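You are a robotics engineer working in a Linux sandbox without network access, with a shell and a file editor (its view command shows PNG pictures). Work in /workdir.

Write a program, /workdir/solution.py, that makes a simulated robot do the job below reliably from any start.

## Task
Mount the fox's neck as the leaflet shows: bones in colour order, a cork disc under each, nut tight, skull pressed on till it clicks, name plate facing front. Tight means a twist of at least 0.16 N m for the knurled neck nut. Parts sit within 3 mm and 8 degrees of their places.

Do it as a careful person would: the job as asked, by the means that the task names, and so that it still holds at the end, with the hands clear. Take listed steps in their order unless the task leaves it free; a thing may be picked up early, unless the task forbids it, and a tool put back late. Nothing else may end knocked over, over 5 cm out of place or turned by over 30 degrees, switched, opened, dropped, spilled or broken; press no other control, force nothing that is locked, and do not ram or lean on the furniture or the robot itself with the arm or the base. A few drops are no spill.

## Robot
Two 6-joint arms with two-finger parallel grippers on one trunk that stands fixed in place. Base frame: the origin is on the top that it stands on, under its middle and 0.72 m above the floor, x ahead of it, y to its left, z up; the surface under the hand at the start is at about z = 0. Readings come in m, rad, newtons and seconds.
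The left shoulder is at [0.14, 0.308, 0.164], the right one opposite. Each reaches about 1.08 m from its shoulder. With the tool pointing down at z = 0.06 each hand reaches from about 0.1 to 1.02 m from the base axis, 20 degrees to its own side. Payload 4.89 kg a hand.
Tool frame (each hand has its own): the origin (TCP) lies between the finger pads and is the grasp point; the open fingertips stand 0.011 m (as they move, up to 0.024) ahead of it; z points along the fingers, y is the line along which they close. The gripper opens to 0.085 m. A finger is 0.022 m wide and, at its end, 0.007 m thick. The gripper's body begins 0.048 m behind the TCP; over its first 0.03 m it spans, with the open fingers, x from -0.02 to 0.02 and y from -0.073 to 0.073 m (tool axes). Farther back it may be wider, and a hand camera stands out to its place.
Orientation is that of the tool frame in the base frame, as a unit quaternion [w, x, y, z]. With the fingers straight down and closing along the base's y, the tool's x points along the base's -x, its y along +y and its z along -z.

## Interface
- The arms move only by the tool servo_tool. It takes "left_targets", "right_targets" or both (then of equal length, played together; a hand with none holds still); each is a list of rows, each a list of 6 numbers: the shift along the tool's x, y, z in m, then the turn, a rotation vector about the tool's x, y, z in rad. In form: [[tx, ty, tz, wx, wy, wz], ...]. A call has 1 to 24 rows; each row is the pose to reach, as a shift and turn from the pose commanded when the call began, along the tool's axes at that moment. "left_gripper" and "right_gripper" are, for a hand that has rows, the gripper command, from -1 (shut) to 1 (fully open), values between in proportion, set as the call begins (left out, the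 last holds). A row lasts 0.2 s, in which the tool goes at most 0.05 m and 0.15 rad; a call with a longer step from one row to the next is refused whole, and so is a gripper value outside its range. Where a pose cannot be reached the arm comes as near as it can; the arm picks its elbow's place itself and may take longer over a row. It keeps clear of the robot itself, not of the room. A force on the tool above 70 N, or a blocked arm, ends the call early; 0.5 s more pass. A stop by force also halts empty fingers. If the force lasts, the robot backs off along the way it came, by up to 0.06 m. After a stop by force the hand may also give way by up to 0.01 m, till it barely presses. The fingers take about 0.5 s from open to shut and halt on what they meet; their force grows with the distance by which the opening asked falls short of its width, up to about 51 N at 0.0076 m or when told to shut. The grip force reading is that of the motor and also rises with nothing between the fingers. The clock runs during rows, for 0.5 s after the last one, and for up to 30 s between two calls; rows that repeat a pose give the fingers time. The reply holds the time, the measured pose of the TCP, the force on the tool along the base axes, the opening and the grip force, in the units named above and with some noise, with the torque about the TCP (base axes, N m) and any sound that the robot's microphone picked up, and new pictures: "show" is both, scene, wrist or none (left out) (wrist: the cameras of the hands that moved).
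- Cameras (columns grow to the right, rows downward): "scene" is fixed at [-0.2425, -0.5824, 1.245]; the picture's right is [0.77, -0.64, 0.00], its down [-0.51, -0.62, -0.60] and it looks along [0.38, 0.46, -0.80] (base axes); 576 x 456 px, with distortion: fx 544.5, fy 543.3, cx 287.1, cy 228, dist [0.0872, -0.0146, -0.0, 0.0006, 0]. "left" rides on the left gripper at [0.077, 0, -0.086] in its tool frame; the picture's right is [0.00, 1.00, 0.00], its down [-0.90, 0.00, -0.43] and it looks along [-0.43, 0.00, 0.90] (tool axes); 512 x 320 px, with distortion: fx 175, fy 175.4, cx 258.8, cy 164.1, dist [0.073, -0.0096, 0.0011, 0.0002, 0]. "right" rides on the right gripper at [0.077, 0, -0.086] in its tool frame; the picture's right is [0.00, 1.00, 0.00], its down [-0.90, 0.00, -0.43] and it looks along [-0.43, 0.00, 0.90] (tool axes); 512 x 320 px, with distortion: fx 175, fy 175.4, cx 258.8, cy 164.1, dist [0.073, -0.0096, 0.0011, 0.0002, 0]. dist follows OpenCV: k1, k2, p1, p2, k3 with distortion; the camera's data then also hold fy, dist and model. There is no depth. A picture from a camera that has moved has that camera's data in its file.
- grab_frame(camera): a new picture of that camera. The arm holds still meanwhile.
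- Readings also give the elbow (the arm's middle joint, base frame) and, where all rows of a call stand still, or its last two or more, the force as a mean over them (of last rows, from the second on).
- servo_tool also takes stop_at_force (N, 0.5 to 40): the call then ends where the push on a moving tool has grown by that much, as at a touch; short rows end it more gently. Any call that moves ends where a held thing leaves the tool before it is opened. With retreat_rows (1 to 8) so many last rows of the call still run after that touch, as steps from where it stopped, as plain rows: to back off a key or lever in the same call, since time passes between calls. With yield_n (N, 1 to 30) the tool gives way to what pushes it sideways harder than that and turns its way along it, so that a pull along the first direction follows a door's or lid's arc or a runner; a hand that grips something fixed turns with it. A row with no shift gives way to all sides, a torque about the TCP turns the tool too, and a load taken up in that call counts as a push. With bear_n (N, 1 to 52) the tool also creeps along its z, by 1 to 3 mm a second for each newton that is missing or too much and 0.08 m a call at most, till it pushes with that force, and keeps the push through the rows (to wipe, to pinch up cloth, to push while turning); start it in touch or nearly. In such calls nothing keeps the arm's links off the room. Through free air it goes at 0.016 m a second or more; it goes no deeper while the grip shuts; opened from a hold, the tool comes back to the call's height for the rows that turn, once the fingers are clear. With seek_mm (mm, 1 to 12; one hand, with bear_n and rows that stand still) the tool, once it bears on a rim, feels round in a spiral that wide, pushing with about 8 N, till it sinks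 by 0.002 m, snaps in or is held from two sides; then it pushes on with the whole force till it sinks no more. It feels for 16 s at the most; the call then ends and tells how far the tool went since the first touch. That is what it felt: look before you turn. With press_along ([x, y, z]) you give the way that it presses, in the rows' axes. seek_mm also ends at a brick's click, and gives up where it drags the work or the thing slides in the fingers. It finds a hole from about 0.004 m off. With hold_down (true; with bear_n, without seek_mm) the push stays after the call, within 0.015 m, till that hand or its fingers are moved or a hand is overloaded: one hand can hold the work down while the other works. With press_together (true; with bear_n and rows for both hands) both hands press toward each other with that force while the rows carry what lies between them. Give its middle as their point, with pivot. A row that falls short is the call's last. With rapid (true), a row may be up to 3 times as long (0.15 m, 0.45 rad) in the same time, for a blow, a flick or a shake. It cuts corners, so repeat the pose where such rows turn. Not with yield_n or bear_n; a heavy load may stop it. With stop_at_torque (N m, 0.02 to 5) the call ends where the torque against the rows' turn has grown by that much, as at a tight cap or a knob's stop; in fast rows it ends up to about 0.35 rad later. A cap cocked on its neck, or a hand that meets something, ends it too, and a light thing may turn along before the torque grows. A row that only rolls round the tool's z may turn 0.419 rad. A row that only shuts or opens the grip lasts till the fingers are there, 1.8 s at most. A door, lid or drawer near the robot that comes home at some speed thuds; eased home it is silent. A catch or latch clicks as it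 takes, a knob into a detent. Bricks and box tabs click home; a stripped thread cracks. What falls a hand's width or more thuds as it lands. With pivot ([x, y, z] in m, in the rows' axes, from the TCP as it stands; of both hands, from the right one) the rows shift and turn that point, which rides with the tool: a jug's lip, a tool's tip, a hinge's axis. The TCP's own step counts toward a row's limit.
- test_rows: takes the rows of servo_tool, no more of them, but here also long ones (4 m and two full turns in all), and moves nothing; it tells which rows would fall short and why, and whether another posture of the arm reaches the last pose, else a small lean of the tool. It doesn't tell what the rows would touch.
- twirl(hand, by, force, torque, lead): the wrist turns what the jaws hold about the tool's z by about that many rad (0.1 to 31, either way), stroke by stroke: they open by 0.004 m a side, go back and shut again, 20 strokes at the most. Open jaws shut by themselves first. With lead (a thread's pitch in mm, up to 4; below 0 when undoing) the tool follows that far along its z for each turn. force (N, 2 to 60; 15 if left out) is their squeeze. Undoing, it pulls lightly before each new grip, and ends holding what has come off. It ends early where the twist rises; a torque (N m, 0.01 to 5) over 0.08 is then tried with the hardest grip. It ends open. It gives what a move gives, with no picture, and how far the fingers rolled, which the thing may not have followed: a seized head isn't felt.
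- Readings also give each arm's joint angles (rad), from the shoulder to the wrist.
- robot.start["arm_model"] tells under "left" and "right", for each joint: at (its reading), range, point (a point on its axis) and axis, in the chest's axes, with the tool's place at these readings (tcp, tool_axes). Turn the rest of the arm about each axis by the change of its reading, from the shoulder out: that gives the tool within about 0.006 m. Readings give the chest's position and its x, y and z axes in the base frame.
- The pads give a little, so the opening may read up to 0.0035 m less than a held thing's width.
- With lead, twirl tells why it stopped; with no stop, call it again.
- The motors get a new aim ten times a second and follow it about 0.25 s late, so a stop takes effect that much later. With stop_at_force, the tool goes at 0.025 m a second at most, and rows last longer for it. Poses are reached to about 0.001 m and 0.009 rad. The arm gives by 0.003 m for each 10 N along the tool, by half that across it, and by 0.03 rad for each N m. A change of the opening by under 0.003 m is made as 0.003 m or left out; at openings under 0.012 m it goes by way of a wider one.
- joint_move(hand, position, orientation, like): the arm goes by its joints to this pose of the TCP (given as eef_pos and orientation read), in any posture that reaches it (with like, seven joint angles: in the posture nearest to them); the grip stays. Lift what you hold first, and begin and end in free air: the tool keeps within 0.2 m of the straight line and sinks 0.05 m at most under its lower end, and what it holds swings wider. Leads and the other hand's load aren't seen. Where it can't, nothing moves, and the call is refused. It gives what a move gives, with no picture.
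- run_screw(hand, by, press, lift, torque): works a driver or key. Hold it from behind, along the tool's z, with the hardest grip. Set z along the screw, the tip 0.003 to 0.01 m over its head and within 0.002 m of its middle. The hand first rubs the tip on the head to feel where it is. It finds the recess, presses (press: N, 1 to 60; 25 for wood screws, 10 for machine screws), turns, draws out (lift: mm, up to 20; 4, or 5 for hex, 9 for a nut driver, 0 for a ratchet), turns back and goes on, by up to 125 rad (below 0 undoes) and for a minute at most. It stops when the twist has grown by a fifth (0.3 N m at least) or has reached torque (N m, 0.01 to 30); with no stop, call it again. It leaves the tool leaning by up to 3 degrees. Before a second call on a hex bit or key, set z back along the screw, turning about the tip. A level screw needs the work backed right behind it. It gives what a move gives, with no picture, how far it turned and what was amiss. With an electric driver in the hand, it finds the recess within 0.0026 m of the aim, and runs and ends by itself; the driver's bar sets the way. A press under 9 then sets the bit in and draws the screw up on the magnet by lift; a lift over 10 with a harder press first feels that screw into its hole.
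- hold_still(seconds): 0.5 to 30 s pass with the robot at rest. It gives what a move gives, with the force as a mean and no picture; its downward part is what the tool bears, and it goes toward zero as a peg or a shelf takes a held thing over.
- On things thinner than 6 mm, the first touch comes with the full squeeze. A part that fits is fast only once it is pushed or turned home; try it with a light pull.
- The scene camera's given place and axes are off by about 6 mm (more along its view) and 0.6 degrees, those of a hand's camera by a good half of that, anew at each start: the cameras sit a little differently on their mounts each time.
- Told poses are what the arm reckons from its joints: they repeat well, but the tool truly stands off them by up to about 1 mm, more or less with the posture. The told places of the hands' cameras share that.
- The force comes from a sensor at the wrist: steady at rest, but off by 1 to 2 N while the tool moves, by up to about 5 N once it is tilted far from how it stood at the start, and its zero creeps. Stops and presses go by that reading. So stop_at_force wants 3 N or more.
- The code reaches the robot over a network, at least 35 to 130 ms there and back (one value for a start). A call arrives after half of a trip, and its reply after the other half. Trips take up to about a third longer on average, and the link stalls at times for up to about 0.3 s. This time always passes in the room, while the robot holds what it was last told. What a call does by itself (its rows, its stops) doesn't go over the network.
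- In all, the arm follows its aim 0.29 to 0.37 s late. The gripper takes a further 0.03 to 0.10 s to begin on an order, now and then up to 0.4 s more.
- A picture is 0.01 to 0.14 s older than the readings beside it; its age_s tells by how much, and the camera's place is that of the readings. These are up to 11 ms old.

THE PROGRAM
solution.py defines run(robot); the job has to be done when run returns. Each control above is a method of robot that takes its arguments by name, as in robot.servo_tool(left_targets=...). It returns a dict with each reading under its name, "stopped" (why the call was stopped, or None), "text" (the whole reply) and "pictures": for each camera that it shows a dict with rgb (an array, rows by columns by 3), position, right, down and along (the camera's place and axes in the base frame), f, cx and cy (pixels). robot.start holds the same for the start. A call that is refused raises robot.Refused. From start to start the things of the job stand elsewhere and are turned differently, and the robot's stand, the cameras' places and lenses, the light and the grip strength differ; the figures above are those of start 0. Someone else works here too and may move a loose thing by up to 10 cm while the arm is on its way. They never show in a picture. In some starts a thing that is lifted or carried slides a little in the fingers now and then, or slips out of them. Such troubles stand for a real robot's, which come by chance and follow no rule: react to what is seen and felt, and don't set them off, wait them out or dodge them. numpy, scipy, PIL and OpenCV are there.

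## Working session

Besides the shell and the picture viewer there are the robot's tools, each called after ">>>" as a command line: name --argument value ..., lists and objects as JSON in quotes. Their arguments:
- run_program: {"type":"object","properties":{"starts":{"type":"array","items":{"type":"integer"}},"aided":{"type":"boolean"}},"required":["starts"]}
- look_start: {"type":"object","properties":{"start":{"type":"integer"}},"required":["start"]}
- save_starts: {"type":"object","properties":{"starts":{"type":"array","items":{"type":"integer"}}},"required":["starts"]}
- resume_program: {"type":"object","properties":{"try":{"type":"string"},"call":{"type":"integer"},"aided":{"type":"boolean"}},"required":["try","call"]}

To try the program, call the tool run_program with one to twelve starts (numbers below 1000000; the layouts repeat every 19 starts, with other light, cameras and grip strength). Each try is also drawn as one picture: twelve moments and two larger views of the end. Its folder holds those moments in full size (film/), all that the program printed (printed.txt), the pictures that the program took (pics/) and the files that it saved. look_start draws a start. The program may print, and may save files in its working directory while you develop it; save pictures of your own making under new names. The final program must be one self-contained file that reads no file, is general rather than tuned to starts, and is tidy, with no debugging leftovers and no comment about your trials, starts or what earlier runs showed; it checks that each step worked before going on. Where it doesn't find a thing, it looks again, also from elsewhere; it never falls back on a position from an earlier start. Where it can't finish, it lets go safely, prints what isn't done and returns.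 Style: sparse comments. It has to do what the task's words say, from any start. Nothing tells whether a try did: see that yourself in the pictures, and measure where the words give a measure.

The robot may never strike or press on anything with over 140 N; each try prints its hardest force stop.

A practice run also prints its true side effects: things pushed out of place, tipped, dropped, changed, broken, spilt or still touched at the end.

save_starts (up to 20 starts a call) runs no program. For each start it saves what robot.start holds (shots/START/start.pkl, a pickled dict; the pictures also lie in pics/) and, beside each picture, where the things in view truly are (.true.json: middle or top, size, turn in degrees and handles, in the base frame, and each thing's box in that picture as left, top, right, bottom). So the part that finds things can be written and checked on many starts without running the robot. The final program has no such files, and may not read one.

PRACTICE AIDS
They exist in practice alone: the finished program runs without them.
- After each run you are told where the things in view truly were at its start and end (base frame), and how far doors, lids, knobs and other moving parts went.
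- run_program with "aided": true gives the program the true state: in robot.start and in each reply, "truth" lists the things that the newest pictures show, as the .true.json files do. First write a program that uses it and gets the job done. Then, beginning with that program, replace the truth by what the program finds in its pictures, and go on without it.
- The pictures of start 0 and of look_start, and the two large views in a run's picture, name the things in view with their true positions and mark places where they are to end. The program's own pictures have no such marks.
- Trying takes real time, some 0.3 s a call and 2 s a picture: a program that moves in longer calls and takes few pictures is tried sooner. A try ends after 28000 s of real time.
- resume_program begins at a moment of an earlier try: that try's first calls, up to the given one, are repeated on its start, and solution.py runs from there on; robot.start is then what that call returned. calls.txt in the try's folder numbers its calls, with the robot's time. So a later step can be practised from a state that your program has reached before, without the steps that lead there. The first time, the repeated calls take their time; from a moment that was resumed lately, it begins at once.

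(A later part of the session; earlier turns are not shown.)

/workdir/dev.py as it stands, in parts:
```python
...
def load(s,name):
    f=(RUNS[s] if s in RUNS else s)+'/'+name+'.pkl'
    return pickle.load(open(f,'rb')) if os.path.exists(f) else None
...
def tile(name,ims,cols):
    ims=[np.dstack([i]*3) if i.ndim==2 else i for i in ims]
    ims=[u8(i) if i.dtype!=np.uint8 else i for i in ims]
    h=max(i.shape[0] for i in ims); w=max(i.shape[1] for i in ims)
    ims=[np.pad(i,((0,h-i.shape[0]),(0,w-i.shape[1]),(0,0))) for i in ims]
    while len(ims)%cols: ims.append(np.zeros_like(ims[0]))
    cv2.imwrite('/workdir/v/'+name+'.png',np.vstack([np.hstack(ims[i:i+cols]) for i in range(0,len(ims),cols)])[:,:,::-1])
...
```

```bash
cd /workdir && cat refcal.py fing.py geofit.py kin.py
```

```text
from dev import *
from scipy.spatial.transform import Rotation as Rot
def tool(d):
    h=d['hand']; q=d['last'][h+'_orientation']
    return pose(d['last'][h+'_eef_pos'],Rot.from_quat([q[1],q[2],q[3],q[0]]).as_matrix())
def tip(w): return 0.011 + np.sqrt(0.0575 ** 2 - (w / 2 - 0.0056) ** 2) - 0.044
def hand_solids(w):
    t=tip(w); out=[block(0.02,0.04,-0.08,-0.055)]
    for s in (1,-1):
        out.append(block(0.0105,0.0035,t-0.0375,t-.0005,(0,s*(w/2+0.0035))))
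        out.append(np.r_[oblong(0.0075,0.006,t-0.006,(0,s*(w/2+0.008))),oblong(0.01,0.008,t-0.036,(0,s*(w/2+0.01)))])
        out.append(np.r_[oblong(0.016,0.016,t-0.042,(0,s*(w/2+0.019))),oblong(0.018,0.025,-0.085,(0,s*0.034))])
    return out
def handmask(v,d,grow=5):
    m=np.zeros(v.grey.shape,np.uint8)
    for so in hand_solids(d['last'][d['hand']+'_gripper_width']):
        uv=v.project(put(tool(d),so)); cv2.fillConvexPoly(m,np.round(uv[hull(uv)]).astype(np.int32),1)
    return cv2.dilate(m,np.ones((2*grow+1,)*2,np.uint8))
P=flat(0.29,0.11,0.033)
DISCS=[(x,y) for x in (.22,.28,.34) for y in (.275,.335,.395)][:-1]
def prep(s,n):
    d=load(s,n); v=View(d['pic']); v.d=d; v.name=n; v.warm=v.rgb[...,0]-v.rgb[...,2]; v.mask=handmask(v,d); return v
def feats(v,g):
    f=[]
    if 'disc' not in v.name:
        f+=[(v.warm,oblong(.0075+g[0],.0345+g[1],g[4],(-.044,0)),1,1),(v.warm,oblong(.0029+g[2],.02875+g[3],g[4],(-.044,0)),-1,1)]
    if 'disc' in v.name or v.name=='l_survey':
        for c in DISCS:
            if v.name=='l_disc_over': continue
            f.append((v.warm,np.r_[ring(.012+g[5],.018),ring(.012+g[5],.022)]+[*c,0]-P[:3,3],1,0.5))
    return f
def edges_of(vs,camT,geo=lambda x:np.zeros(6)):
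    def edges(x):
        out=[]
        for i,v in enumerate(vs):
            v.T=camT(x,i,v)
            for im,so,sg,w in feats(v,geo(x)):
                if not v.inside(v.project(put(P,so.mean(0))),-30): continue
                pts,uv,n=outline(v,P,so,1.5,1.5 if len(so)<9 else 0)
                ok=v.inside(uv,4); ok[ok]=sample(v.mask,uv[ok][None],0)[0]==0 if ok.any() else []
                out.append((im,uv[ok],n[ok]*sg,w,lambda x,i=i,v=v,p=put(P,pts[ok]):v.project(p,camT(x,i,v))))
        return out
    return edges
def fixT(x): return pose(x[:3],rot(x[3:6]))
NAMES=dict(l=['l_survey','l_survey2','l_rod0','l_rod1','l_rod2','l_disc_over','l_disc0','l_disc1','l_disc2','l_plate0','l_plate1','l_plate2','l_slot0'],r=['r_survey','r_rod0','r_rod1','r_rod2','r_rodb0','r_rodb1','r_rodb2'])
if __name__=='__main__':
  res={}
  for h in 'lr':
    for s in RUNS:
        vs=[prep(s,n) for n in NAMES[h] if n!='l_disc_over']
        far=[v for v in vs if 'survey' in v.name or 'rod' in v.name]
        sp=[.004]*3+[.006]*3
        x,sh=fit(edges_of(far,lambda x,i,v:v.told@fixT(x)),sp,[3,3,2,2])
        x,sh=fit(edges_of(vs,lambda x,i,v:v.told@fixT(x)),sp,[3,3,2,1.5,1.5],x)
        res[h,s]=x
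        e=[]
        for v in vs:
            y,sh1=fit(edges_of([v],lambda y,i,v:nudged(v.told@fixT(x),np.r_[y,0,0,0])),[.002,.002,0.000001],[1.5,1.5]); e.append('%s %.1f,%.1f'%(v.name[2:],y[0]*1e3,y[1]*1e3))
        print(h,s,x[:3]*1e3,np.degrees(x[3:]),'%.2f'%sh,'|'.join(e))
  pickle.dump(res,open('refcal.pkl','wb'))
from refcal import *
cal=pickle.load(open('refcal.pkl','rb'))
G0=np.array([0.0425,-0.011,0.009,-0.0265,0.0175,-0.048])
def fsol(g): return [block((0.011-g[1])/2,.0035,g[3],g[2],((0.011+g[1])/2,s*(g[0]+.0035))) for s in (1,-1)]+[block(g[4],.0165,-.06,g[5])]
def segs(g):
    out=[]
    for s in (1,-1):
        for a,b,n in [((.008,g[0],g[2]),(-.008,g[0],g[2]),12),((g[1],g[0],.005),(g[1],g[0],-.024),30),((g[1],g[0]+.001,g[3]),(g[1],g[0]+.0035,g[3]),4)]:
            a,b=np.array(a)*[1,s,1],np.array(b)*[1,s,1]
            out.append((np.linspace(a,b,n),np.tile(-(b-a)*s,(n,1))))
    return np.concatenate([o[0] for o in out]),np.concatenate([o[1] for o in out])
def fedges(vs,camT,geo):
    def edges(x):
        out=[]
        for v in vs:
            Tt=v.told@inv(v.intool)
            f=lambda x,v=v,Tt=Tt:v.project(put(Tt,segs(geo(x))[0]),camT(x,v))
            p,t=segs(geo(x)); uv=f(x); d=v.project(put(Tt,p+t*.01),camT(x,v))-uv; n=np.c_[d[:,1],-d[:,0]]/norm(d)[:,None]
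            v.n=n; v.uv=uv
            out.append((-v.grey,uv,n,1/len(vs),f))
        return out
    return edges
def views(h,s):
    vs=[prep(s,n) for n in (['r_fing0','r_survey','r_rod0','r_rod1','r_rod2','r_rodb0','r_nut'] if h=='r' else ['l_survey','l_survey2','l_disc0','l_disc1','l_rod0','l_rod1','l_rod2'])]
    for v in vs: v.intool=inv(tool(v.d))@v.told
    return vs
if __name__=='__main__':
  gs=[]
  for h in 'lr':
    for s in RUNS:
        vs=views(h,s)
        if s==0: print(np.array([np.r_[v.intool[:3,3]*1e3,np.degrees(rotvec(v.intool[:3,:3]))] for v in vs]))
        g,sh=fit(fedges(vs,lambda x,v:v.told@fixT(cal[h,s]),lambda x:G0+x),[.003,.003,.003,.003,0,.004],[5,4,2,1.5,1.5]); print(h,s,(G0+g)*1e3,sh); gs.append(G0+g)
  print(np.median(gs[:8],0)*1e3,np.median(gs,0)*1e3)
  v=vs[0]; tile('a',[zoom(v.rgb,(258,240),(128,64),6,[v.uv,v.uv+v.n*2],'',1.6)],1)
from refcal import *
cal=pickle.load(open('refcal2.pkl','rb'))
E1=np.array([2,-1,-1])/6**.5; E2=np.array([0,1,-1])/2**.5
BAL={}
for s in RUNS:
    for n in ['l_survey2','r_survey']:
        v=View(load(s,n)['pic']); g=np.stack(np.meshgrid(np.arange(.19,.47,.005),np.arange(-.43,.43,.005),[.009]),-1).reshape(1,-1,3); uv=v.project(g); px=sample(v.rgb,uv)[v.inside(uv)]
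        BAL[n[0],s]=1/np.median(px/px.mean(1)[:,None],0)
def cview(s,n,run=None):
    d=load(run or s,n)
    if d is None: return None
    h=d['hand'][0]; v=View(d['pic'],fixT(cal[h,s]),BAL[h,s]); v.d=d; v.name=n; v.s=s; v.mask=handmask(v,d,1); return v
def chroma(v,hue):
    a=np.radians(hue); e=E1*np.cos(a)+E2*np.sin(a); o=-E1*np.sin(a)+E2*np.cos(a)
    return np.maximum(v.rgb@e.astype(np.float32)-np.abs(v.rgb@o.astype(np.float32)),0)
BALL=np.concatenate([ring(np.cos(a),np.sin(a),16) for a in np.radians(np.arange(-75,76,25))]+[[[0,0,1],[0,0,-1]]])
def egg(c,r,turn=(0,0,0)): return (BALL*r)@rot(turn).T+c
HUE=dict(purple=-95,blue=-132,teal=-175,green=126,yellow=51,orange=21,red=-1,pink=-30)
L=dict(purple=(66,38),blue=(57,42),teal=(51,44),green=(47,44),yellow=(45,42),orange=(43,40),red=(52,36),pink=(36,56))
NM='R wx wy wz wrx wry wrz wsw stip sz sry srz sslope kx ky kz krx kry krz ax ay ar apex'.split()
def g0(n): return np.array([10.5,-1,L[n][1]/2,0,4.6 if n!='pink' else 7,9 if n!='pink' else 12,3.5,0.1,L[n][0]-10.5,0,2.3,5,0,12,8.5,3,3.5,3,4,12,8.3,2.7,20])
def bone(g):
    R,wx,wy,wz,wrx,wry,wrz,wsw,stip,sz,sry,srz,ssl,kx,ky,kz,krx,kry,krz,ax,ay,ar,apex=g
    so=[np.r_[ring(R-.8,8.5),ring(R,7.4),ring(R,-7.4),ring(R-.8,-8.5)],egg(((stip+16)/2,0,sz),((stip-16)/2,sry,srz),(0,ssl*.1,0))]
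    for s in (1,-1):
        so+=[egg((wx,s*(wy-wry),wz),(wrx,wry,wrz),(0,0,s*wsw*.1)),egg((kx,s*ky,kz),(krx,kry,krz))]
        path=[(4,s*8,0),(ax,s*ay,0),(17.3,s*5.2,0),(apex,0,0)]
        so+=[np.r_[egg(a,(ar,ar,ar)),egg(b,(ar,ar,ar))] for a,b in zip(path,path[1:])]
    return [x*MM for x in so]
def bedges(v,im,T,make,x):
    sol=make(x); Tx=T(x); uvs=[v.project(put(Tx,so)) for so in sol]; hs=[hull(u) for u in uvs]; I=[];F=[];N=[];U=[]; base=0
    for i,(u,h) in enumerate(zip(uvs,hs)):
        st=u[np.roll(h,-1)]-u[h]; ends=np.r_[0,np.cumsum(norm(st))]; s=np.arange(.7,ends[-1],1.5); k=np.searchsorted(ends,s,'right')-1; f=(s-ends[k])/norm(st)[k]
        at=u[h][k]+st[k]*f[:,None]; ok=v.inside(at,4)
        for j in range(len(sol)):
            if j!=i: ok&=~within(uvs[j][hs[j]],at,1.0)
        if ok.any(): ok&=sample(v.mask,at[None],0)[0]==0
        I.append(np.c_[h[k],np.roll(h,-1)[k]][ok]+base); F.append(f[ok]); N.append((np.c_[st[k,1],-st[k,0]]/norm(st)[k,None])[ok]); base+=len(u)
    I,F,N=map(np.concatenate,(I,F,N))
    def proj(y):
        P=np.concatenate(make(y)); return v.project(put(T(y),P[I[:,0]]*(1-F[:,None])+P[I[:,1]]*F[:,None]))
    if len(I)<3: return im,[],[],1,proj
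    return im,proj(x),N,1,proj
if __name__=='__main__':
  print(NM); ims=[]
  for n in HUE:
    obs=[]
    for s in RUNS:
        for m in ['r_'+k for k in HUE]:
            v=cview(s,m)
            for t in v.d['truth']:
                if t['name'].startswith(n+' neck'):
                    y=np.radians(t['yaw']); c=np.array(t['centre'][:2])-(L[n][0]/2-10.5)*MM*np.array([np.cos(y),np.sin(y)]); T=flat(*c,.0175,y)
                    uv=v.project(T[:3,3])
                    if v.inside(uv,25) and norm(v.T[:3,3]-T[:3,3])<.24 and v.mask[int(uv[1]),int(uv[0])]==0: obs.append([v,chroma(v,HUE[n]),T])
    obs=obs[::max(1,len(obs)//24)]
    G=g0(n); x=np.zeros(len(G))
    for it in range(3):
        so=bone(G+x)
        for o in obs:
            y,sh=fit(lambda y:[bedges(o[0],o[1],lambda y:nudged(o[2],np.r_[y[:2],0,0,0,y[2]]),lambda y:so,y)],[.003,.003,.1],[3,2,1.5]); o[2]=nudged(o[2],np.r_[y[:2],0,0,0,y[2]])
        cache={}
        def mk(y):
            k=y.tobytes()
            if k not in cache: cache[k]=bone(G+y)
            return cache[k]
        x,sh=fit(lambda y:[bedges(o[0],o[1],lambda y,o=o:o[2],mk,y) for o in obs],np.full(len(G),.7),[2,1.5],x)
    print(n,len(obs),np.round(G+x,1),'%.2f'%sh)
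    for o in obs[::max(1,len(obs)//4)][:4]: ims.append(zoom(o[0].rgb,o[0].project(put(o[2],[.01,0,0])),32,6,[bedges(o[0],o[1],lambda y:o[2],mk,x)[1]],f'{o[0].s} {o[0].name}',1.4))
  tile('a',ims[:16],4); tile('b',ims[16:],4)
import numpy as np, pickle
from lib0 import *
AM = pickle.load(open('shots/0/start.pkl','rb'))['arm_model']
J=[0,1,3,4,5,6]
def fk(h,q,full=False):
    m=AM[h]; R=np.eye(3); t=np.array([0,0,0.164]); pts=[]; axs=[]
    for k,j in enumerate(J):
        a=np.array(m['axis'][j]); a=a/np.linalg.norm(a); p=np.array(m['point'][j])
        pts.append(R@p+t); axs.append(R@a)
        Q=Rot.from_rotvec(a*(q[k]-m['at'][j])).as_matrix()
        t=t+R@(p-Q@p); R=R@Q
    P=R@np.array(m['tcp'])+t; T=R@np.array(m['tool_axes']).T
    return (P,T,np.array(pts),np.array(axs)) if full else (P,T)
def ik(h,p,R,q0=None):
    m=AM[h]; q=np.array([m['at'][j] for j in J]) if q0 is None else np.array(q0)
    P0,T0=fk(h,q); w=Rot.from_matrix(R@T0.T).as_rotvec()
    for f in list(np.linspace(0,1,15))+[1]*8:
        pt=P0+(p-P0)*f; Rt=Rot.from_rotvec(w*f).as_matrix()@T0
        for _ in range(2):
            P,T,pts,axs=fk(h,q,True)
            e=np.r_[pt-P,Rot.from_matrix(Rt@T.T).as_rotvec()]
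            Jm=np.vstack([np.cross(axs,P-pts).T,axs.T])
            q=q+np.clip(np.linalg.solve(Jm.T@Jm+1e-5*np.eye(6),Jm.T@e),-.3,.3)
    lo,hi=np.array([m['range'][j] for j in J]).T
    return q,np.linalg.norm(e),min((q-lo).min(),(hi-q).min())
```

```bash
cd /workdir && cat lib3.py body.py; cat skullfit.py
```

```text
import numpy as np, cv2, pickle
from scipy.spatial.transform import Rotation as Rot
np.set_printoptions(precision=4, suppress=True, linewidth=170)
def quat_R(q): return Rot.from_quat([q[1], q[2], q[3], q[0]]).as_matrix()
def rot(v): return Rot.from_rotvec(v).as_matrix()
def frame(yaw, tilt): return rot([0, 0, yaw]) @ rot([0, tilt, 0]) @ np.diag([-1., 1., -1.])
def tip(w): return 0.011 + np.sqrt(0.0575 ** 2 - (w / 2 - 0.0056) ** 2) - 0.044
def G(w): return float(np.clip(w / 0.085 * 2 - 1, -1, 1))
def corner(w): return np.array([-0.0065, 0, tip(w) - 0.0045])
CAM = np.array([0.0763, 0.0004, -0.086]); Z3 = np.zeros(3); UP = np.array([0, 0, 1.])
def place(point, yaw, tilt, g=Z3): return np.r_[np.array(point) - frame(yaw, tilt) @ g, yaw, tilt]
class W: last = None; truth = {}
class Arm:
    def __init__(s, robot, h):
        s.r = robot; s.h = h; W.last = W.last or robot.start; s.yaw = 0.; s.g = Z3
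    def read(s, k): return np.array(W.last[s.h + '_' + k])
    def pose(s):
        R = quat_R(s.read('orientation')); yaw = np.arctan2(-R[0, 1], R[1, 1])
        s.yaw += (yaw - s.yaw + np.pi) % (2 * np.pi) - np.pi
        return np.r_[s.read('eef_pos'), s.yaw, np.arctan2(R[2, 0], -R[2, 2])]
    def at(s): return s.read('eef_pos') + quat_R(s.read('orientation')) @ s.g
    def log(s, tag=''):
        o = W.last
        extra = [l[:150] for l in o['text'].split('\n') if not l.startswith(('left', 'right', 'chest', 'time_s'))]
        print('%6.1f' % o['time_s'], s.h[0], tag, s.at(), s.pose()[3:], 'F', s.read('contact_force'), 'w', s.read('gripper_width'), s.read('grip_force'), *extra)
    def rows(s, poses):
        p, R = s.read('eef_pos'), quat_R(s.read('orientation'))
        return [list(np.r_[R.T @ (x[:3] - p), Rot.from_matrix(R.T @ frame(*x[3:])).as_rotvec()]) for x in poses]
    def move(s, *way, grip=None, step=0.035, rstep=0.12, hold=1, log=None, **kw):
        a = s.pose(); st = []
        for b in way:
            n = max(1, int(np.ceil(max(np.linalg.norm((b - a)[:3]) / step, np.linalg.norm((b - a)[3:]) / rstep))))
            st += [a + (b - a) * (i + 1) / n for i in range(n)]; a = b
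        st += [a] * hold
        while st:
            part, st = st[:24], st[24:]
            arg = {s.h + '_targets': s.rows(part)}
            if grip is not None: arg[s.h + '_gripper'] = G(grip)
            W.last = s.r.servo_tool(**arg, **kw); s.pose()
            if W.last['stopped']: s.log('STOP %s' % log); return False
            if 'heard' in W.last['text']: s.log('heard')
        if log: s.log(log)
        return True
    def go(s, p, yaw=None, tilt=None, **kw):
        c = s.pose()
        return s.move(place(p, c[3] if yaw is None else yaw, c[4] if tilt is None else tilt, s.g), **kw)
    def settle(s, p, yaw, tilt, n=5, tol=0.00025):
        errs = []
        for k in range(n):
            s.go(p, yaw, tilt); e = s.at() - p; errs.append(np.round(e * 1000, 1).tolist())
            if np.abs(e[:2]).max() < tol: break
        print('   settle', errs)
    def grip(s, w, n=3):
        W.last = s.r.servo_tool(**{s.h + '_targets': [[0] * 6] * n, s.h + '_gripper': G(w)})
        s.log('grip %.4f' % w)
    def snap(s, name):
        o = s.r.grab_frame(camera=s.h); pic = o['pictures'][s.h]
        pickle.dump(dict(pic=pic, hand=s.h, last={k: v for k, v in W.last.items() if k != 'pictures'}, truth=o.get('truth')), open(name + '.pkl', 'wb'))
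        W.truth = o.get('truth'); return pic
    def where(s, name):
        for t in W.truth or []:
            if name in t['name']:
                print('   truth', t['name'], t['centre'], t['yaw'], t['tilt'], t['foot_top_z']); return t
T = 0.87
BONES = dict(purple=(0.367, -0.379), blue=(0.291, -0.29), teal=(0.443, -0.29), green=(0.215, -0.29), yellow=(0.367, -0.29), orange=(0.215, -0.378), red=(0.215, -0.19), pink=(0.291, -0.38))
def run(robot):
    L, R = Arm(robot, 'left'), Arm(robot, 'right')
    def look(A, c, yaw, tilt, name, **kw):
        A.move(place(c, yaw, tilt, CAM), hold=2, **kw); A.snap(name)
    def up(A, z=0.33):
        p = A.pose(); p[2] = z; A.move(p)
    def rel(A, d, n=8, **kw):
        F = quat_R(A.read('orientation'))
        W.last = robot.servo_tool(**{A.h + '_targets': [list(F.T @ np.array(d) * (i + 1) / n) + [0, 0, 0] for i in range(n)]}, **kw); A.log('rel')
    def seek(A, n, mm):
        W.last = robot.servo_tool(**{A.h + '_targets': [[0] * 6] * 3}, bear_n=n, seek_mm=mm); A.log('seek'); print([l for l in W.last['text'].split('\n') if not l.startswith(('left', 'right', 'chest', 'time_s'))])
    up(R, 0.35); up(L, 0.35)
    R.move(np.array([0.4, -0.25, 0.35, 0, 0.3]))
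    look(R, [0.39, -0.24, 0.38], 0, 0.3, 'r_survey')
    look(L, [0.39, 0.26, 0.40], 0, 0.3, 'l_survey'); col = L.where('collar')
    look(L, [0.39, 0.08, 0.44], 0, 0.3, 'l_survey2')
    up(L); L.g = corner(0.085)
    L.go([0.34, 0.30, 0.3], 0.6, T); L.go([0.34, 0.335, 0.075], 0.6, T); L.snap('l_disc0')
    L.go([0.22, 0.395, 0.075], 0.3, T); L.snap('l_disc1')
    L.go([0.28, 0.275, 0.075], 0.6, T, grip=0.04, hold=3); L.snap('l_disc2')
    L.g = corner(0.024); L.go([0.28, 0.275, 0.02], 0.6, T, stop_at_force=5, step=0.005); L.snap('l_disc3'); L.grip(0.018); L.go([0.28, 0.275, 0.26], 0.6, T)
    L.go([0.3, 0.08, 0.26], 1.0, T); L.snap('l_disc_over'); L.where('disc'); L.go([0.28, 0.275, 0.26], 0.6, T); L.go([0.28, 0.275, 0.04], 0.6, T)
    L.go([0.28, 0.275, 0.021], 0.6, T, stop_at_force=5, step=0.005); L.grip(0.04); L.go([0.28, 0.275, 0.1], 0.6, T); L.grip(0.085); L.g = corner(0.085)
    if col and col['centre'][1] > 0.25:
        c = col['centre']; yw = 0.7 if c[0] < 0.38 else 1.3
        L.go([c[0], c[1], 0.1], yw, T); L.go([c[0], c[1], 0.075], yw, T); L.snap('l_collar')
    up(L, 0.28); yaw = 1.0; u = np.array([np.cos(yaw), np.sin(yaw), 0]); v = np.array([-u[1], u[0], 0])
    def rodviews(A, yaw, tag):
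        u = np.array([np.cos(yaw), np.sin(yaw), 0]); v = np.array([-u[1], u[0], 0]); r = np.array([0.3, 0.08, 0.33])
        r[2] = 0.31
        A.move(place(r + u * 0.04 + UP * 0.1, yaw, T, CAM)); look(A, r + u * 0.06 + UP * 0.02, yaw, T, tag + '2'); A.move(place(r + u * 0.085, yaw, T, CAM))
        look(A, r + u * 0.085 + v * 0.06, yaw, T, tag + '0'); look(A, r + u * 0.085 - v * 0.06, yaw, T, tag + '1')
        A.move(place(r + u * 0.06, yaw, T, CAM), place(r + u * 0.04 + UP * 0.1, yaw, T, CAM))
    rodviews(L, 1.0, 'l_rod')
    L.g = Z3; L.go([0.33, 0.15, 0.33], 0, 0.2); L.go([0.33, 0.12, 0.33], -1.57, 0)
    L.go([0.43, 0.10, 0.3], -1.57, 0); look(L, [0.43, 0.24, 0.22], -1.57, 0, 'l_skull0')
    up(L)
    L.go([0.19, 0.122, 0.33], -1.57, 0, grip=0.03); look(L, [0.15, 0.13, 0.2], -1.57, 0, 'l_plate0'); look(L, [0.192, 0.15, 0.19], -1.57, 0, 'l_plate1')
    L.go([0.192, 0.122, 0.09], -1.57, 0); L.snap('l_plate2'); L.go([0.192, 0.122, 0.054], -1.57, 0, stop_at_force=5, step=0.005, log='at'); L.grip(0.0); L.snap('l_plate_grip')
    L.go([0.192, 0.122, 0.095], -1.57, 0, step=0.008); L.go([0.215, 0.10, 0.095], -1.57, 0); L.snap('l_slot0'); L.go([0.215, 0.122, 0.095], -1.57, 0)
    L.settle(np.array([0.246, 0.122, 0.08]), -1.57, 0, n=8, tol=0.0003); L.snap('l_plate_over')
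    rel(L, [0, 0, -0.025], stop_at_force=4)
    if L.at()[2] > 0.069: seek(L, 8, 2)
    L.snap('l_plate_in'); L.grip(0.02); rel(L, [0, 0, 0.05], 3); L.snap('l_plate_out'); L.where('plate'); up(L)
    L.go([0.33, 0.3, 0.33], 0, 0.3); L.move(np.array([0.33, 0.55, 0.3, 0.6, T]))
    R.g = corner(0.085)
    R.go([0.33, -0.1, 0.06], 0, T); R.snap('r_fing0'); R.grip(0.04); R.snap('r_fing1'); R.grip(0.085)
    R.go([0.44, 0.0, 0.1], -0.6, T); R.go([0.44, 0.0, 0.07], -0.6, T); R.snap('r_nut'); R.go([0.33, -0.25, 0.12], 0, T)
    for name in ['red', 'green', 'orange', 'pink', 'purple', 'teal', 'yellow', 'blue']:
        R.go(np.r_[BONES[name], 0.075], 1.0 if name == 'red' else 1.57, T, hold=2); R.snap('r_' + name)
    up(R, 0.3); rodviews(R, 1.57, 'r_rod')
    R.g = Z3; R.go([0.35, -0.05, 0.33], 0, 0.3); R.go([0.35, -0.15, 0.33], -1.57, T); rodviews(R, -1.57, 'r_rodb')
    R.go([0.4, -0.05, 0.33], -1.0, 0, grip=0.045); R.go([0.44, 0, 0.08], -1.0, 0); R.snap('r_nut1')
    R.go([0.44, 0, 0.0355], -1.0, 0, stop_at_force=5, step=0.005, log='nut'); R.grip(0.0); R.snap('r_nut_grip')
    R.grip(0.045)
    up(R); R.move(np.array([0.33, -0.3, 0.3, 0, T]))
    L.go([0.35, 0.3, 0.33], 0, 0); L.go([0.43, 0.141, 0.33], -1.57, 0, grip=0.07); L.go([0.43, 0.141, 0.09], -1.57, 0)
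    L.go([0.43, 0.141, 0.052], -1.57, 0, stop_at_force=5, step=0.005, log='skull'); L.snap('l_skull_pre'); L.grip(0.0); L.snap('l_skull_grip'); L.where('skull')
    L.go([0.43, 0.141, 0.31], -1.57, 0); L.settle(np.array([0.30, 0.081, 0.295]), -1.57, 0); L.snap('l_skull_over'); L.where('skull')
    rel(L, [0, 0, -0.025], stop_at_force=4)
    if L.at()[2] > 0.28: seek(L, 8, 3)
    for k in range(8):
        rel(L, [0, 0, -0.003], 3)
        if 'click' in W.last['text'] or L.read('contact_force')[2] > 45: break
    L.snap('l_skull_on'); L.where('skull')
    L.grip(0.07); rel(L, [0, 0, 0.06], 4); L.snap('l_skull_out'); L.where('skull')
from geofit import *
NM='bx bz brx bry brz  s0x s0y s0lo s0hi s1x s1y s1lo s1hi s2x s2y s2lo s2hi  a0x a0y a0z a1x a1y a1z a2x a2y a2z a3x a3y a3z a4x a4y a4z ar'.split()
G=np.array([9.5,27,25,21.5,18, 30,15,12,38, 66,12,10,36, 109,7,14,27,  16,20,20, 25,32,20, 40,34,20, 55,27,20, 63,14,20, 2.7])
def skull(g):
    def sec(x,y,lo,hi):
        r=ring(1,0,16); return np.c_[np.full(16,x),r[:,0]*y,(lo+hi)/2+r[:,1]*(hi-lo)/2]
    so=[egg((g[0],0,g[1]),g[2:5]),np.r_[sec(*g[5:9]),sec(*g[9:13])],np.r_[sec(*g[9:13]),sec(*g[13:17])]]
    for s in (1,-1):
        p=g[17:32].reshape(-1,3)*[1,s,1]
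        so+=[np.r_[egg(a,[g[32]]*3),egg(b,[g[32]]*3)] for a,b in zip(p,p[1:])]
    return [x*MM for x in so]
T0=flat(.43,.140,.012,np.pi/2)
if __name__=='__main__':
    obs=[]
    for s in (0,2,4,6,8,9,14):
        for n in ['l_skull0','l_skull_pre','l_survey','l_survey2','r_survey','r_nut','r_nut1','l_collar','l_disc0','l_disc2','r_rodb0','r_rodb1','r_rodb2','r_rod0','l_rod0','l_slot0','l_plate_out']:
            v=cview(s,n)
            if v and v.inside(v.project(put(T0,[[0,0,.02],[.1,0,.02]])),10).all() and not (n=='l_skull_pre' and 0): obs.append([v,v.rgb.min(2)])
    print(len(obs)); cache={}
    def mk(y):
        k=y.tobytes()
        if k not in cache: cache[k]=skull(G+y)
        return cache[k]
    x,sh=fit(lambda y:[bedges(o[0],o[1],lambda y:T0,mk,y) for o in obs],np.full(len(G),1.5),[5,4,3,3,2,2,1.5,1.5])
    print(np.round(G+x,1).tolist(),sh)
    ims=[]
    for o in [o for o in obs if o[0].s in (0,4)][:16]:
        c=o[0].project(put(T0,[.047,0,.02])); h=int(np.abs(o[0].project(put(T0,np.concatenate(mk(x))))-c).max()*1.1)
        ims.append(zoom(o[0].rgb,c,h,192/h,[bedges(o[0],o[1],lambda y:T0,mk,x)[1]],f'{o[0].s} {o[0].name}',1.2))
    tile('a',ims,4)
```

View /workdir/start0/pics/000_scene.png

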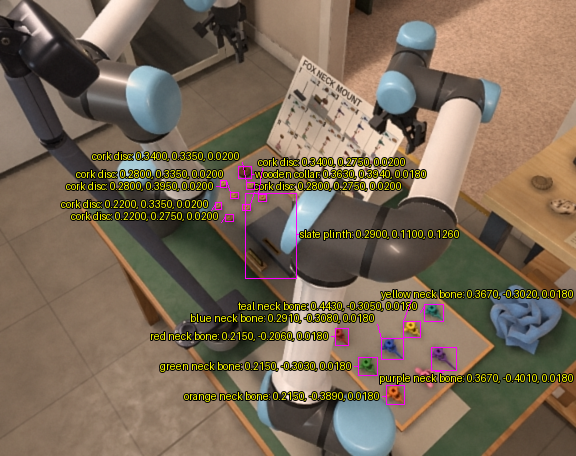

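```bash
cd /workdir && python3 -c "
from dev import *
import json
tile('a',[load(s,n)['pic']['rgb'] for s in (0,7) for n in ['r_survey','l_survey','l_survey2']],3)
st=pickle.load(open('shots/0/start.pkl','rb'))
for k,v in st['arm_model']['left'].items(): print(k,v)
for k,v in st['arm_model']['right'].items(): print(k,v)
for t in load(0,'l_survey2')['truth']: print(t)
print(st.keys()); print(st['pictures']['scene'].keys())
"; ls shots | head -50 | tr '\n' ' '; ls runs
```

```text
at [-0.62029, -0.28466, 0.0, 1.83993, 1.55561, 1.57027, -0.61854]
range [[-2.96706, 2.96706], [-1.65806, 1.95477], [0.0, 0.0], [0.03491, 2.86234], [-1.15192, 4.76475], [-2.96706, 2.96706], [-3.05433, 3.05433]]
point [[0.06, 0.42, 0.0], [0.1402, 0.3077, 0.0], [0.1402, 0.3077, 0.0], [-0.033, 0.3449, 0.4079], [0.2859, 0.5728, 0.414], [0.3597, 0.4694, 0.414], [0.4411, 0.5275, 0.3141]]
axis [[0.0, 0.0, -1.0], [-0.5813, 0.8137, 0.0], [0.0, 0.0, 0.0], [-0.5813, 0.8137, 0.0], [0.5813, -0.8137, 0.0], [0.8137, 0.5813, 0.0003], [-0.0006, 0.0002, 1.0]]
slides [False, False, False, False, False, False, False]
tcp [0.4412, 0.5275, 0.172]
tool_axes [[-1.0, -0.0018, -0.0006], [-0.0018, 1.0, -0.0002], [0.0006, -0.0002, -1.0]]
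at [0.50073, 0.36634, 0.0, 1.21545, 1.58301, 1.57097, 0.50039]
range [[-2.96706, 2.96706], [-1.65806, 1.95477], [0.0, 0.0], [0.03491, 2.86234], [-1.15192, 4.76475], [-2.96706, 2.96706], [-3.05433, 3.05433]]
point [[0.06, -0.42, 0.0], [-0.0062, -0.2989, 0.0], [-0.0062, -0.2989, 0.0], [0.1902, -0.3408, 0.3968], [0.5341, -0.1526, 0.3925], [0.4731, -0.0412, 0.3925], [0.5609, 0.0068, 0.2926]]
axis [[0.0, 0.0, 1.0], [-0.48, 0.8772, 0.0], [0.0, 0.0, 0.0], [-0.48, 0.8772, 0.0], [0.48, -0.8772, 0.0], [-0.8772, -0.48, -0.0011], [0.0011, 0.0004, -1.0]]
slides [False, False, False, False, False, False, False]
tcp [0.5611, 0.0069, 0.1505]
tool_axes [[-1.0, -0.0003, -0.0011], [-0.0003, 1.0, 0.0003], [0.0011, 0.0004, -1.0]]
{'name': 'slate plinth', 'centre': [0.29, 0.11, 0.126], 'size': [0.2, 0.12, 0.233], 'yaw': -90.0, 'tilt': 0, 'foot_top_z': [0.009, 0.242]}
{'name': 'wooden collar', 'centre': [0.363, 0.394, 0.018], 'size': [0.04, 0.038, 0.018], 'yaw': -58.0, 'tilt': 0, 'foot_top_z': [0.009, 0.027]}
{'name': 'cork disc', 'centre': [0.22, 0.275, 0.02], 'size': [0.024, 0.024, 0.004], 'yaw': -90.0, 'tilt': 0, 'foot_top_z': [0.018, 0.022]}
{'name': 'purple neck bone', 'centre': [0.367, -0.401, 0.018], 'size': [0.066, 0.038, 0.017], 'yaw': -90.0, 'tilt': 0, 'foot_top_z': [0.009, 0.026]}
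{'name': 'cork disc', 'centre': [0.22, 0.335, 0.02], 'size': [0.024, 0.024, 0.004], 'yaw': -90.0, 'tilt': 0, 'foot_top_z': [0.018, 0.022]}
{'name': 'blue neck bone', 'centre': [0.291, -0.308, 0.018], 'size': [0.057, 0.042, 0.017], 'yaw': -90.0, 'tilt': 0, 'foot_top_z': [0.009, 0.026]}
{'name': 'cork disc', 'centre': [0.22, 0.395, 0.02], 'size': [0.024, 0.024, 0.004], 'yaw': -90.0, 'tilt': 0, 'foot_top_z': [0.018, 0.022]}
{'name': 'teal neck bone', 'centre': [0.443, -0.305, 0.018], 'size': [0.051, 0.044, 0.017], 'yaw': -90.0, 'tilt': 0, 'foot_top_z': [0.009, 0.026]}
{'name': 'cork disc', 'centre': [0.28, 0.275, 0.02], 'size': [0.024, 0.024, 0.004], 'yaw': -90.0, 'tilt': 0, 'foot_top_z': [0.018, 0.022]}
{'name': 'green neck bone', 'centre': [0.215, -0.303, 0.018], 'size': [0.047, 0.044, 0.017], 'yaw': -90.0, 'tilt': 0, 'foot_top_z': [0.009, 0.026]}
{'name': 'cork disc', 'centre': [0.28, 0.335, 0.02], 'size': [0.024, 0.024, 0.004], 'yaw': -90.0, 'tilt': 0, 'foot_top_z': [0.018, 0.022]}
{'name': 'yellow neck bone', 'centre': [0.367, -0.302, 0.018], 'size': [0.045, 0.042, 0.017], 'yaw': -90.0, 'tilt': 0, 'foot_top_z': [0.009, 0.026]}
{'name': 'cork disc', 'centre': [0.28, 0.395, 0.02], 'size': [0.024, 0.024, 0.004], 'yaw': -90.0, 'tilt': 0, 'foot_top_z': [0.018, 0.022]}
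{'name': 'orange neck bone', 'centre': [0.215, -0.389, 0.018], 'size': [0.043, 0.04, 0.017], 'yaw': -90.0, 'tilt': 0, 'foot_top_z': [0.009, 0.026]}
{'name': 'cork disc', 'centre': [0.34, 0.275, 0.02], 'size': [0.024, 0.024, 0.004], 'yaw': -90.0, 'tilt': 0, 'foot_top_z': [0.018, 0.022]}
{'name': 'red neck bone', 'centre': [0.215, -0.206, 0.018], 'size': [0.052, 0.036, 0.017], 'yaw': -90.0, 'tilt': 0, 'foot_top_z': [0.009, 0.026]}
dict_keys(['stopped', 'text', 'time_s', 'left_eef_pos', 'left_orientation', 'left_contact_force', 'left_wrist_torque', 'left_gripper_width', 'left_grip_force', 'left_joint angles', 'left_elbow', 'right_eef_pos', 'right_orientation', 'right_contact_force', 'right_wrist_torque', 'right_gripper_width', 'right_grip_force', 'right_joint angles', 'right_elbow', 'chest position', 'chest axes', 'pictures', 'arm_model'])
dict_keys(['position', 'right', 'down', 'along', 'f', 'cx', 'cy', 'fy', 'dist', 'model', 'age_s', 'rgb'])
0 1 10 11 12 13 14 15 16 17 18 2 3 4 5 6 7 8 9 002_start0
003_start0
004_start0
005_start0
006_start0
007_start8
008_start8
009_start0
010_start0
011_start8
012_start0
012_start14
012_start2
012_start4
012_start6
012_start7
012_start9
```

View /workdir/v/a.png

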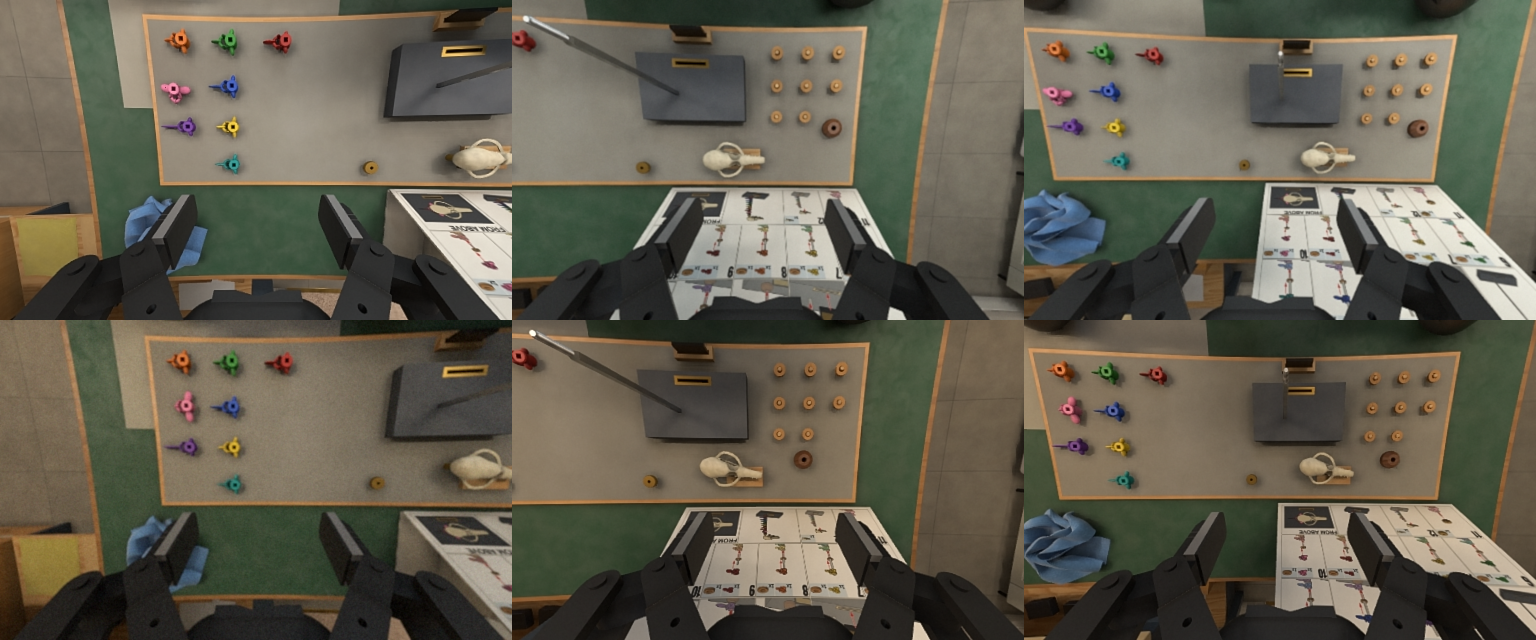

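```bash
cd /workdir && python3 -c "
from dev import *
import json
for s in range(19):
    st=pickle.load(open(f'shots/{s}/start.pkl','rb'))
    T={}
    for f in glob.glob(f'shots/{s}/**/*.true.json',recursive=True):
        j=json.load(open(f))
        for t in (j if isinstance(j,list) else j.get('things',j.get('truth',[]))):
            if 'disc' not in t['name']: T[t['name']]=t
    print(s,np.array(st['left_eef_pos']),np.array(st['right_eef_pos']),' | '.join('%s %.3f %.3f %d'%(k.split()[0],t['centre'][0],t['centre'][1],t['yaw']) for k,t in sorted(T.items())))
"; ls -R shots/0 | head -20
```

```text
0 [0.44 0.53 0.34] [0.56 0.01 0.31] blue 0.291 -0.308 -90 | green 0.215 -0.303 -90 | orange 0.215 -0.389 -90 | purple 0.367 -0.401 -90 | red 0.215 -0.206 -90 | slate 0.290 0.110 -90 | teal 0.443 -0.305 -90 | wooden 0.363 0.394 -58 | yellow 0.367 -0.302 -90
1 [0.49 0.59 0.3 ] [0.47 0.04 0.27] blue 0.291 -0.308 -90 | fox 0.192 0.110 -90 | green 0.215 -0.303 -90 | orange 0.215 -0.389 -90 | pink 0.291 -0.386 -90 | purple 0.367 -0.401 -90 | slate 0.290 0.110 -90 | teal 0.443 -0.305 -90 | wooden 0.454 0.299 -108 | yellow 0.367 -0.302 -90
2 [0.53 0.59 0.27] [0.47 0.09 0.26] blue 0.291 -0.308 -90 | green 0.215 -0.303 -90 | orange 0.215 -0.389 -90 | red 0.215 -0.206 -90 | slate 0.290 0.110 -90 | teal 0.443 -0.305 -90 | wooden 0.433 0.396 -109 | yellow 0.367 -0.302 -90
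3 [0.31 0.79 0.29] [0.47 0.07 0.26] blue 0.291 -0.308 -90 | green 0.215 -0.303 -90 | orange 0.215 -0.389 -90 | purple 0.367 -0.401 -90 | slate 0.290 0.110 -90 | teal 0.443 -0.305 -90 | wooden 0.399 0.375 3 | yellow 0.380 -0.296 76
4 [0.44 0.54 0.27] [0.47 0.09 0.33] blue 0.291 -0.308 -90 | green 0.215 -0.303 -90 | orange 0.215 -0.389 -90 | purple 0.395 -0.391 12 | red 0.215 -0.206 -90 | slate 0.290 0.110 -90 | teal 0.443 -0.305 -90 | wooden 0.366 0.412 -31 | yellow 0.365 -0.279 14
5 [0.39 0.58 0.3 ] [0.38 0.06 0.29] blue 0.291 -0.308 -90 | green 0.215 -0.303 -90 | orange 0.215 -0.389 -90 | purple 0.372 -0.417 -76 | red 0.215 -0.206 -90 | slate 0.290 0.110 -90 | teal 0.443 -0.305 -90 | wooden 0.430 0.299 -73 | yellow 0.385 -0.305 86
6 [0.43 0.51 0.29] [0.47 0.09 0.28] blue 0.310 -0.293 -93 | green 0.215 -0.303 -90 | orange 0.215 -0.389 -90 | purple 0.367 -0.401 -90 | red 0.215 -0.206 -90 | slate 0.290 0.110 -90 | teal 0.443 -0.305 -90 | wooden 0.415 0.084 4 | yellow 0.367 -0.302 -90
7 [0.33 0.49 0.34] [0.47 0.03 0.29] blue 0.291 -0.308 -90 | green 0.215 -0.303 -90 | orange 0.215 -0.389 -90 | purple 0.367 -0.401 -90 | slate 0.290 0.110 -90 | teal 0.443 -0.305 -90 | wooden 0.393 0.328 103 | yellow 0.367 -0.302 -90
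8 [0.5  0.52 0.32] [0.56 0.01 0.3 ] blue 0.291 -0.308 -90 | fox 0.330 0.000 -90 | fox 0.595 0.250 -90 | green 0.215 -0.303 -90 | knurled 0.440 0.000 -90 | orange 0.215 -0.389 -90 | pink 0.291 -0.386 -90 | purple 0.367 -0.401 -90 | red 0.215 -0.206 -90 | slate 0.290 0.110 -90 | teal 0.443 -0.305 -90 | vixen 0.430 0.187 -90 | wooden 0.425 0.326 5 | yellow 0.376 -0.292 135
9 [0.31 0.79 0.28] [0.47 0.09 0.35] blue 0.291 -0.308 -90 | green 0.215 -0.303 -90 | orange 0.215 -0.389 -90 | purple 0.367 -0.401 -90 | red 0.215 -0.206 -90 | slate 0.290 0.110 -90 | teal 0.443 -0.305 -90 | wooden 0.395 0.298 -26 | yellow 0.367 -0.302 -90
10 [0.49 0.55 0.29] [0.39 0.04 0.36] blue 0.291 -0.308 -90 | green 0.215 -0.303 -90 | orange 0.215 -0.389 -90 | purple 0.367 -0.401 -90 | red 0.215 -0.206 -90 | slate 0.290 0.110 -90 | teal 0.443 -0.305 -90 | wooden 0.372 0.423 65 | yellow 0.367 -0.302 -90
11 [0.41 0.49 0.33] [0.47 0.02 0.29] blue 0.291 -0.308 -90 | knurled 0.440 0.000 -90 | pink 0.291 -0.386 -90 | purple 0.367 -0.401 -90 | slate 0.290 0.110 -90 | teal 0.460 -0.314 -70 | wooden 0.397 0.334 73 | yellow 0.357 -0.307 157
12 [0.32 0.79 0.27] [0.38 0.05 0.3 ] blue 0.291 -0.308 -90 | green 0.215 -0.303 -90 | orange 0.215 -0.389 -90 | purple 0.367 -0.401 -90 | red 0.215 -0.206 -90 | slate 0.290 0.110 -90 | teal 0.443 -0.305 -90 | wooden 0.413 0.412 -28 | yellow 0.367 -0.302 -90
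13 [0.53 0.6  0.34] [0.47 0.05 0.29] blue 0.291 -0.308 -90 | green 0.215 -0.303 -90 | orange 0.215 -0.389 -90 | purple 0.367 -0.401 -90 | red 0.215 -0.206 -90 | slate 0.290 0.110 -90 | teal 0.443 -0.305 -90 | wooden 0.333 0.400 -108 | yellow 0.373 -0.312 -10
14 [0.47 0.49 0.3 ] [0.47 0.04 0.26] blue 0.291 -0.308 -90 | green 0.215 -0.303 -90 | orange 0.215 -0.389 -90 | pink 0.291 -0.386 -90 | purple 0.367 -0.401 -90 | red 0.215 -0.206 -90 | slate 0.290 0.110 -90 | teal 0.468 -0.294 53 | wooden 0.366 0.418 175 | yellow 0.363 -0.298 107
15 [0.47 0.56 0.35] [0.48 0.01 0.27] blue 0.291 -0.308 -90 | green 0.215 -0.303 -90 | orange 0.215 -0.389 -90 | pink 0.291 -0.386 -90 | purple 0.367 -0.401 -90 | red 0.210 -0.182 -179 | slate 0.290 0.110 -90 | teal 0.443 -0.305 -90 | wooden 0.424 0.323 -112 | yellow 0.370 -0.290 165
16 [0.37 0.5  0.33] [0.39 0.03 0.36] blue 0.291 -0.308 -90 | green 0.215 -0.303 -90 | orange 0.215 -0.389 -90 | purple 0.367 -0.401 -90 | red 0.215 -0.206 -90 | slate 0.290 0.110 -90 | teal 0.443 -0.305 -90 | wooden 0.412 0.407 -119 | yellow 0.367 -0.302 -90
17 [0.52 0.59 0.27] [0.47 0.01 0.26] blue 0.291 -0.308 -90 | fox 0.192 0.110 -90 | green 0.215 -0.303 -90 | pink 0.291 -0.386 -90 | purple 0.367 -0.401 -90 | red 0.215 -0.206 -90 | slate 0.290 0.110 -90 | teal 0.443 -0.305 -90 | wooden 0.406 0.292 -78 | yellow 0.356 -0.313 -57
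18 [0.43 0.5  0.31] [0.39 0.05 0.31] blue 0.291 -0.308 -90 | green 0.215 -0.303 -90 | orange 0.215 -0.389 -90 | purple 0.367 -0.401 -90 | red 0.222 -0.180 -164 | slate 0.290 0.110 -90 | teal 0.443 -0.305 -90 | wooden 0.406 0.305 -145 | yellow 0.367 -0.302 -90
shots/0:
pics
start.pkl

shots/0/pics:
000_left.json
000_left.png
000_left.true.json
000_right.json
000_right.png
000_right.true.json
000_scene.json
000_scene.png
000_scene.true.json
```

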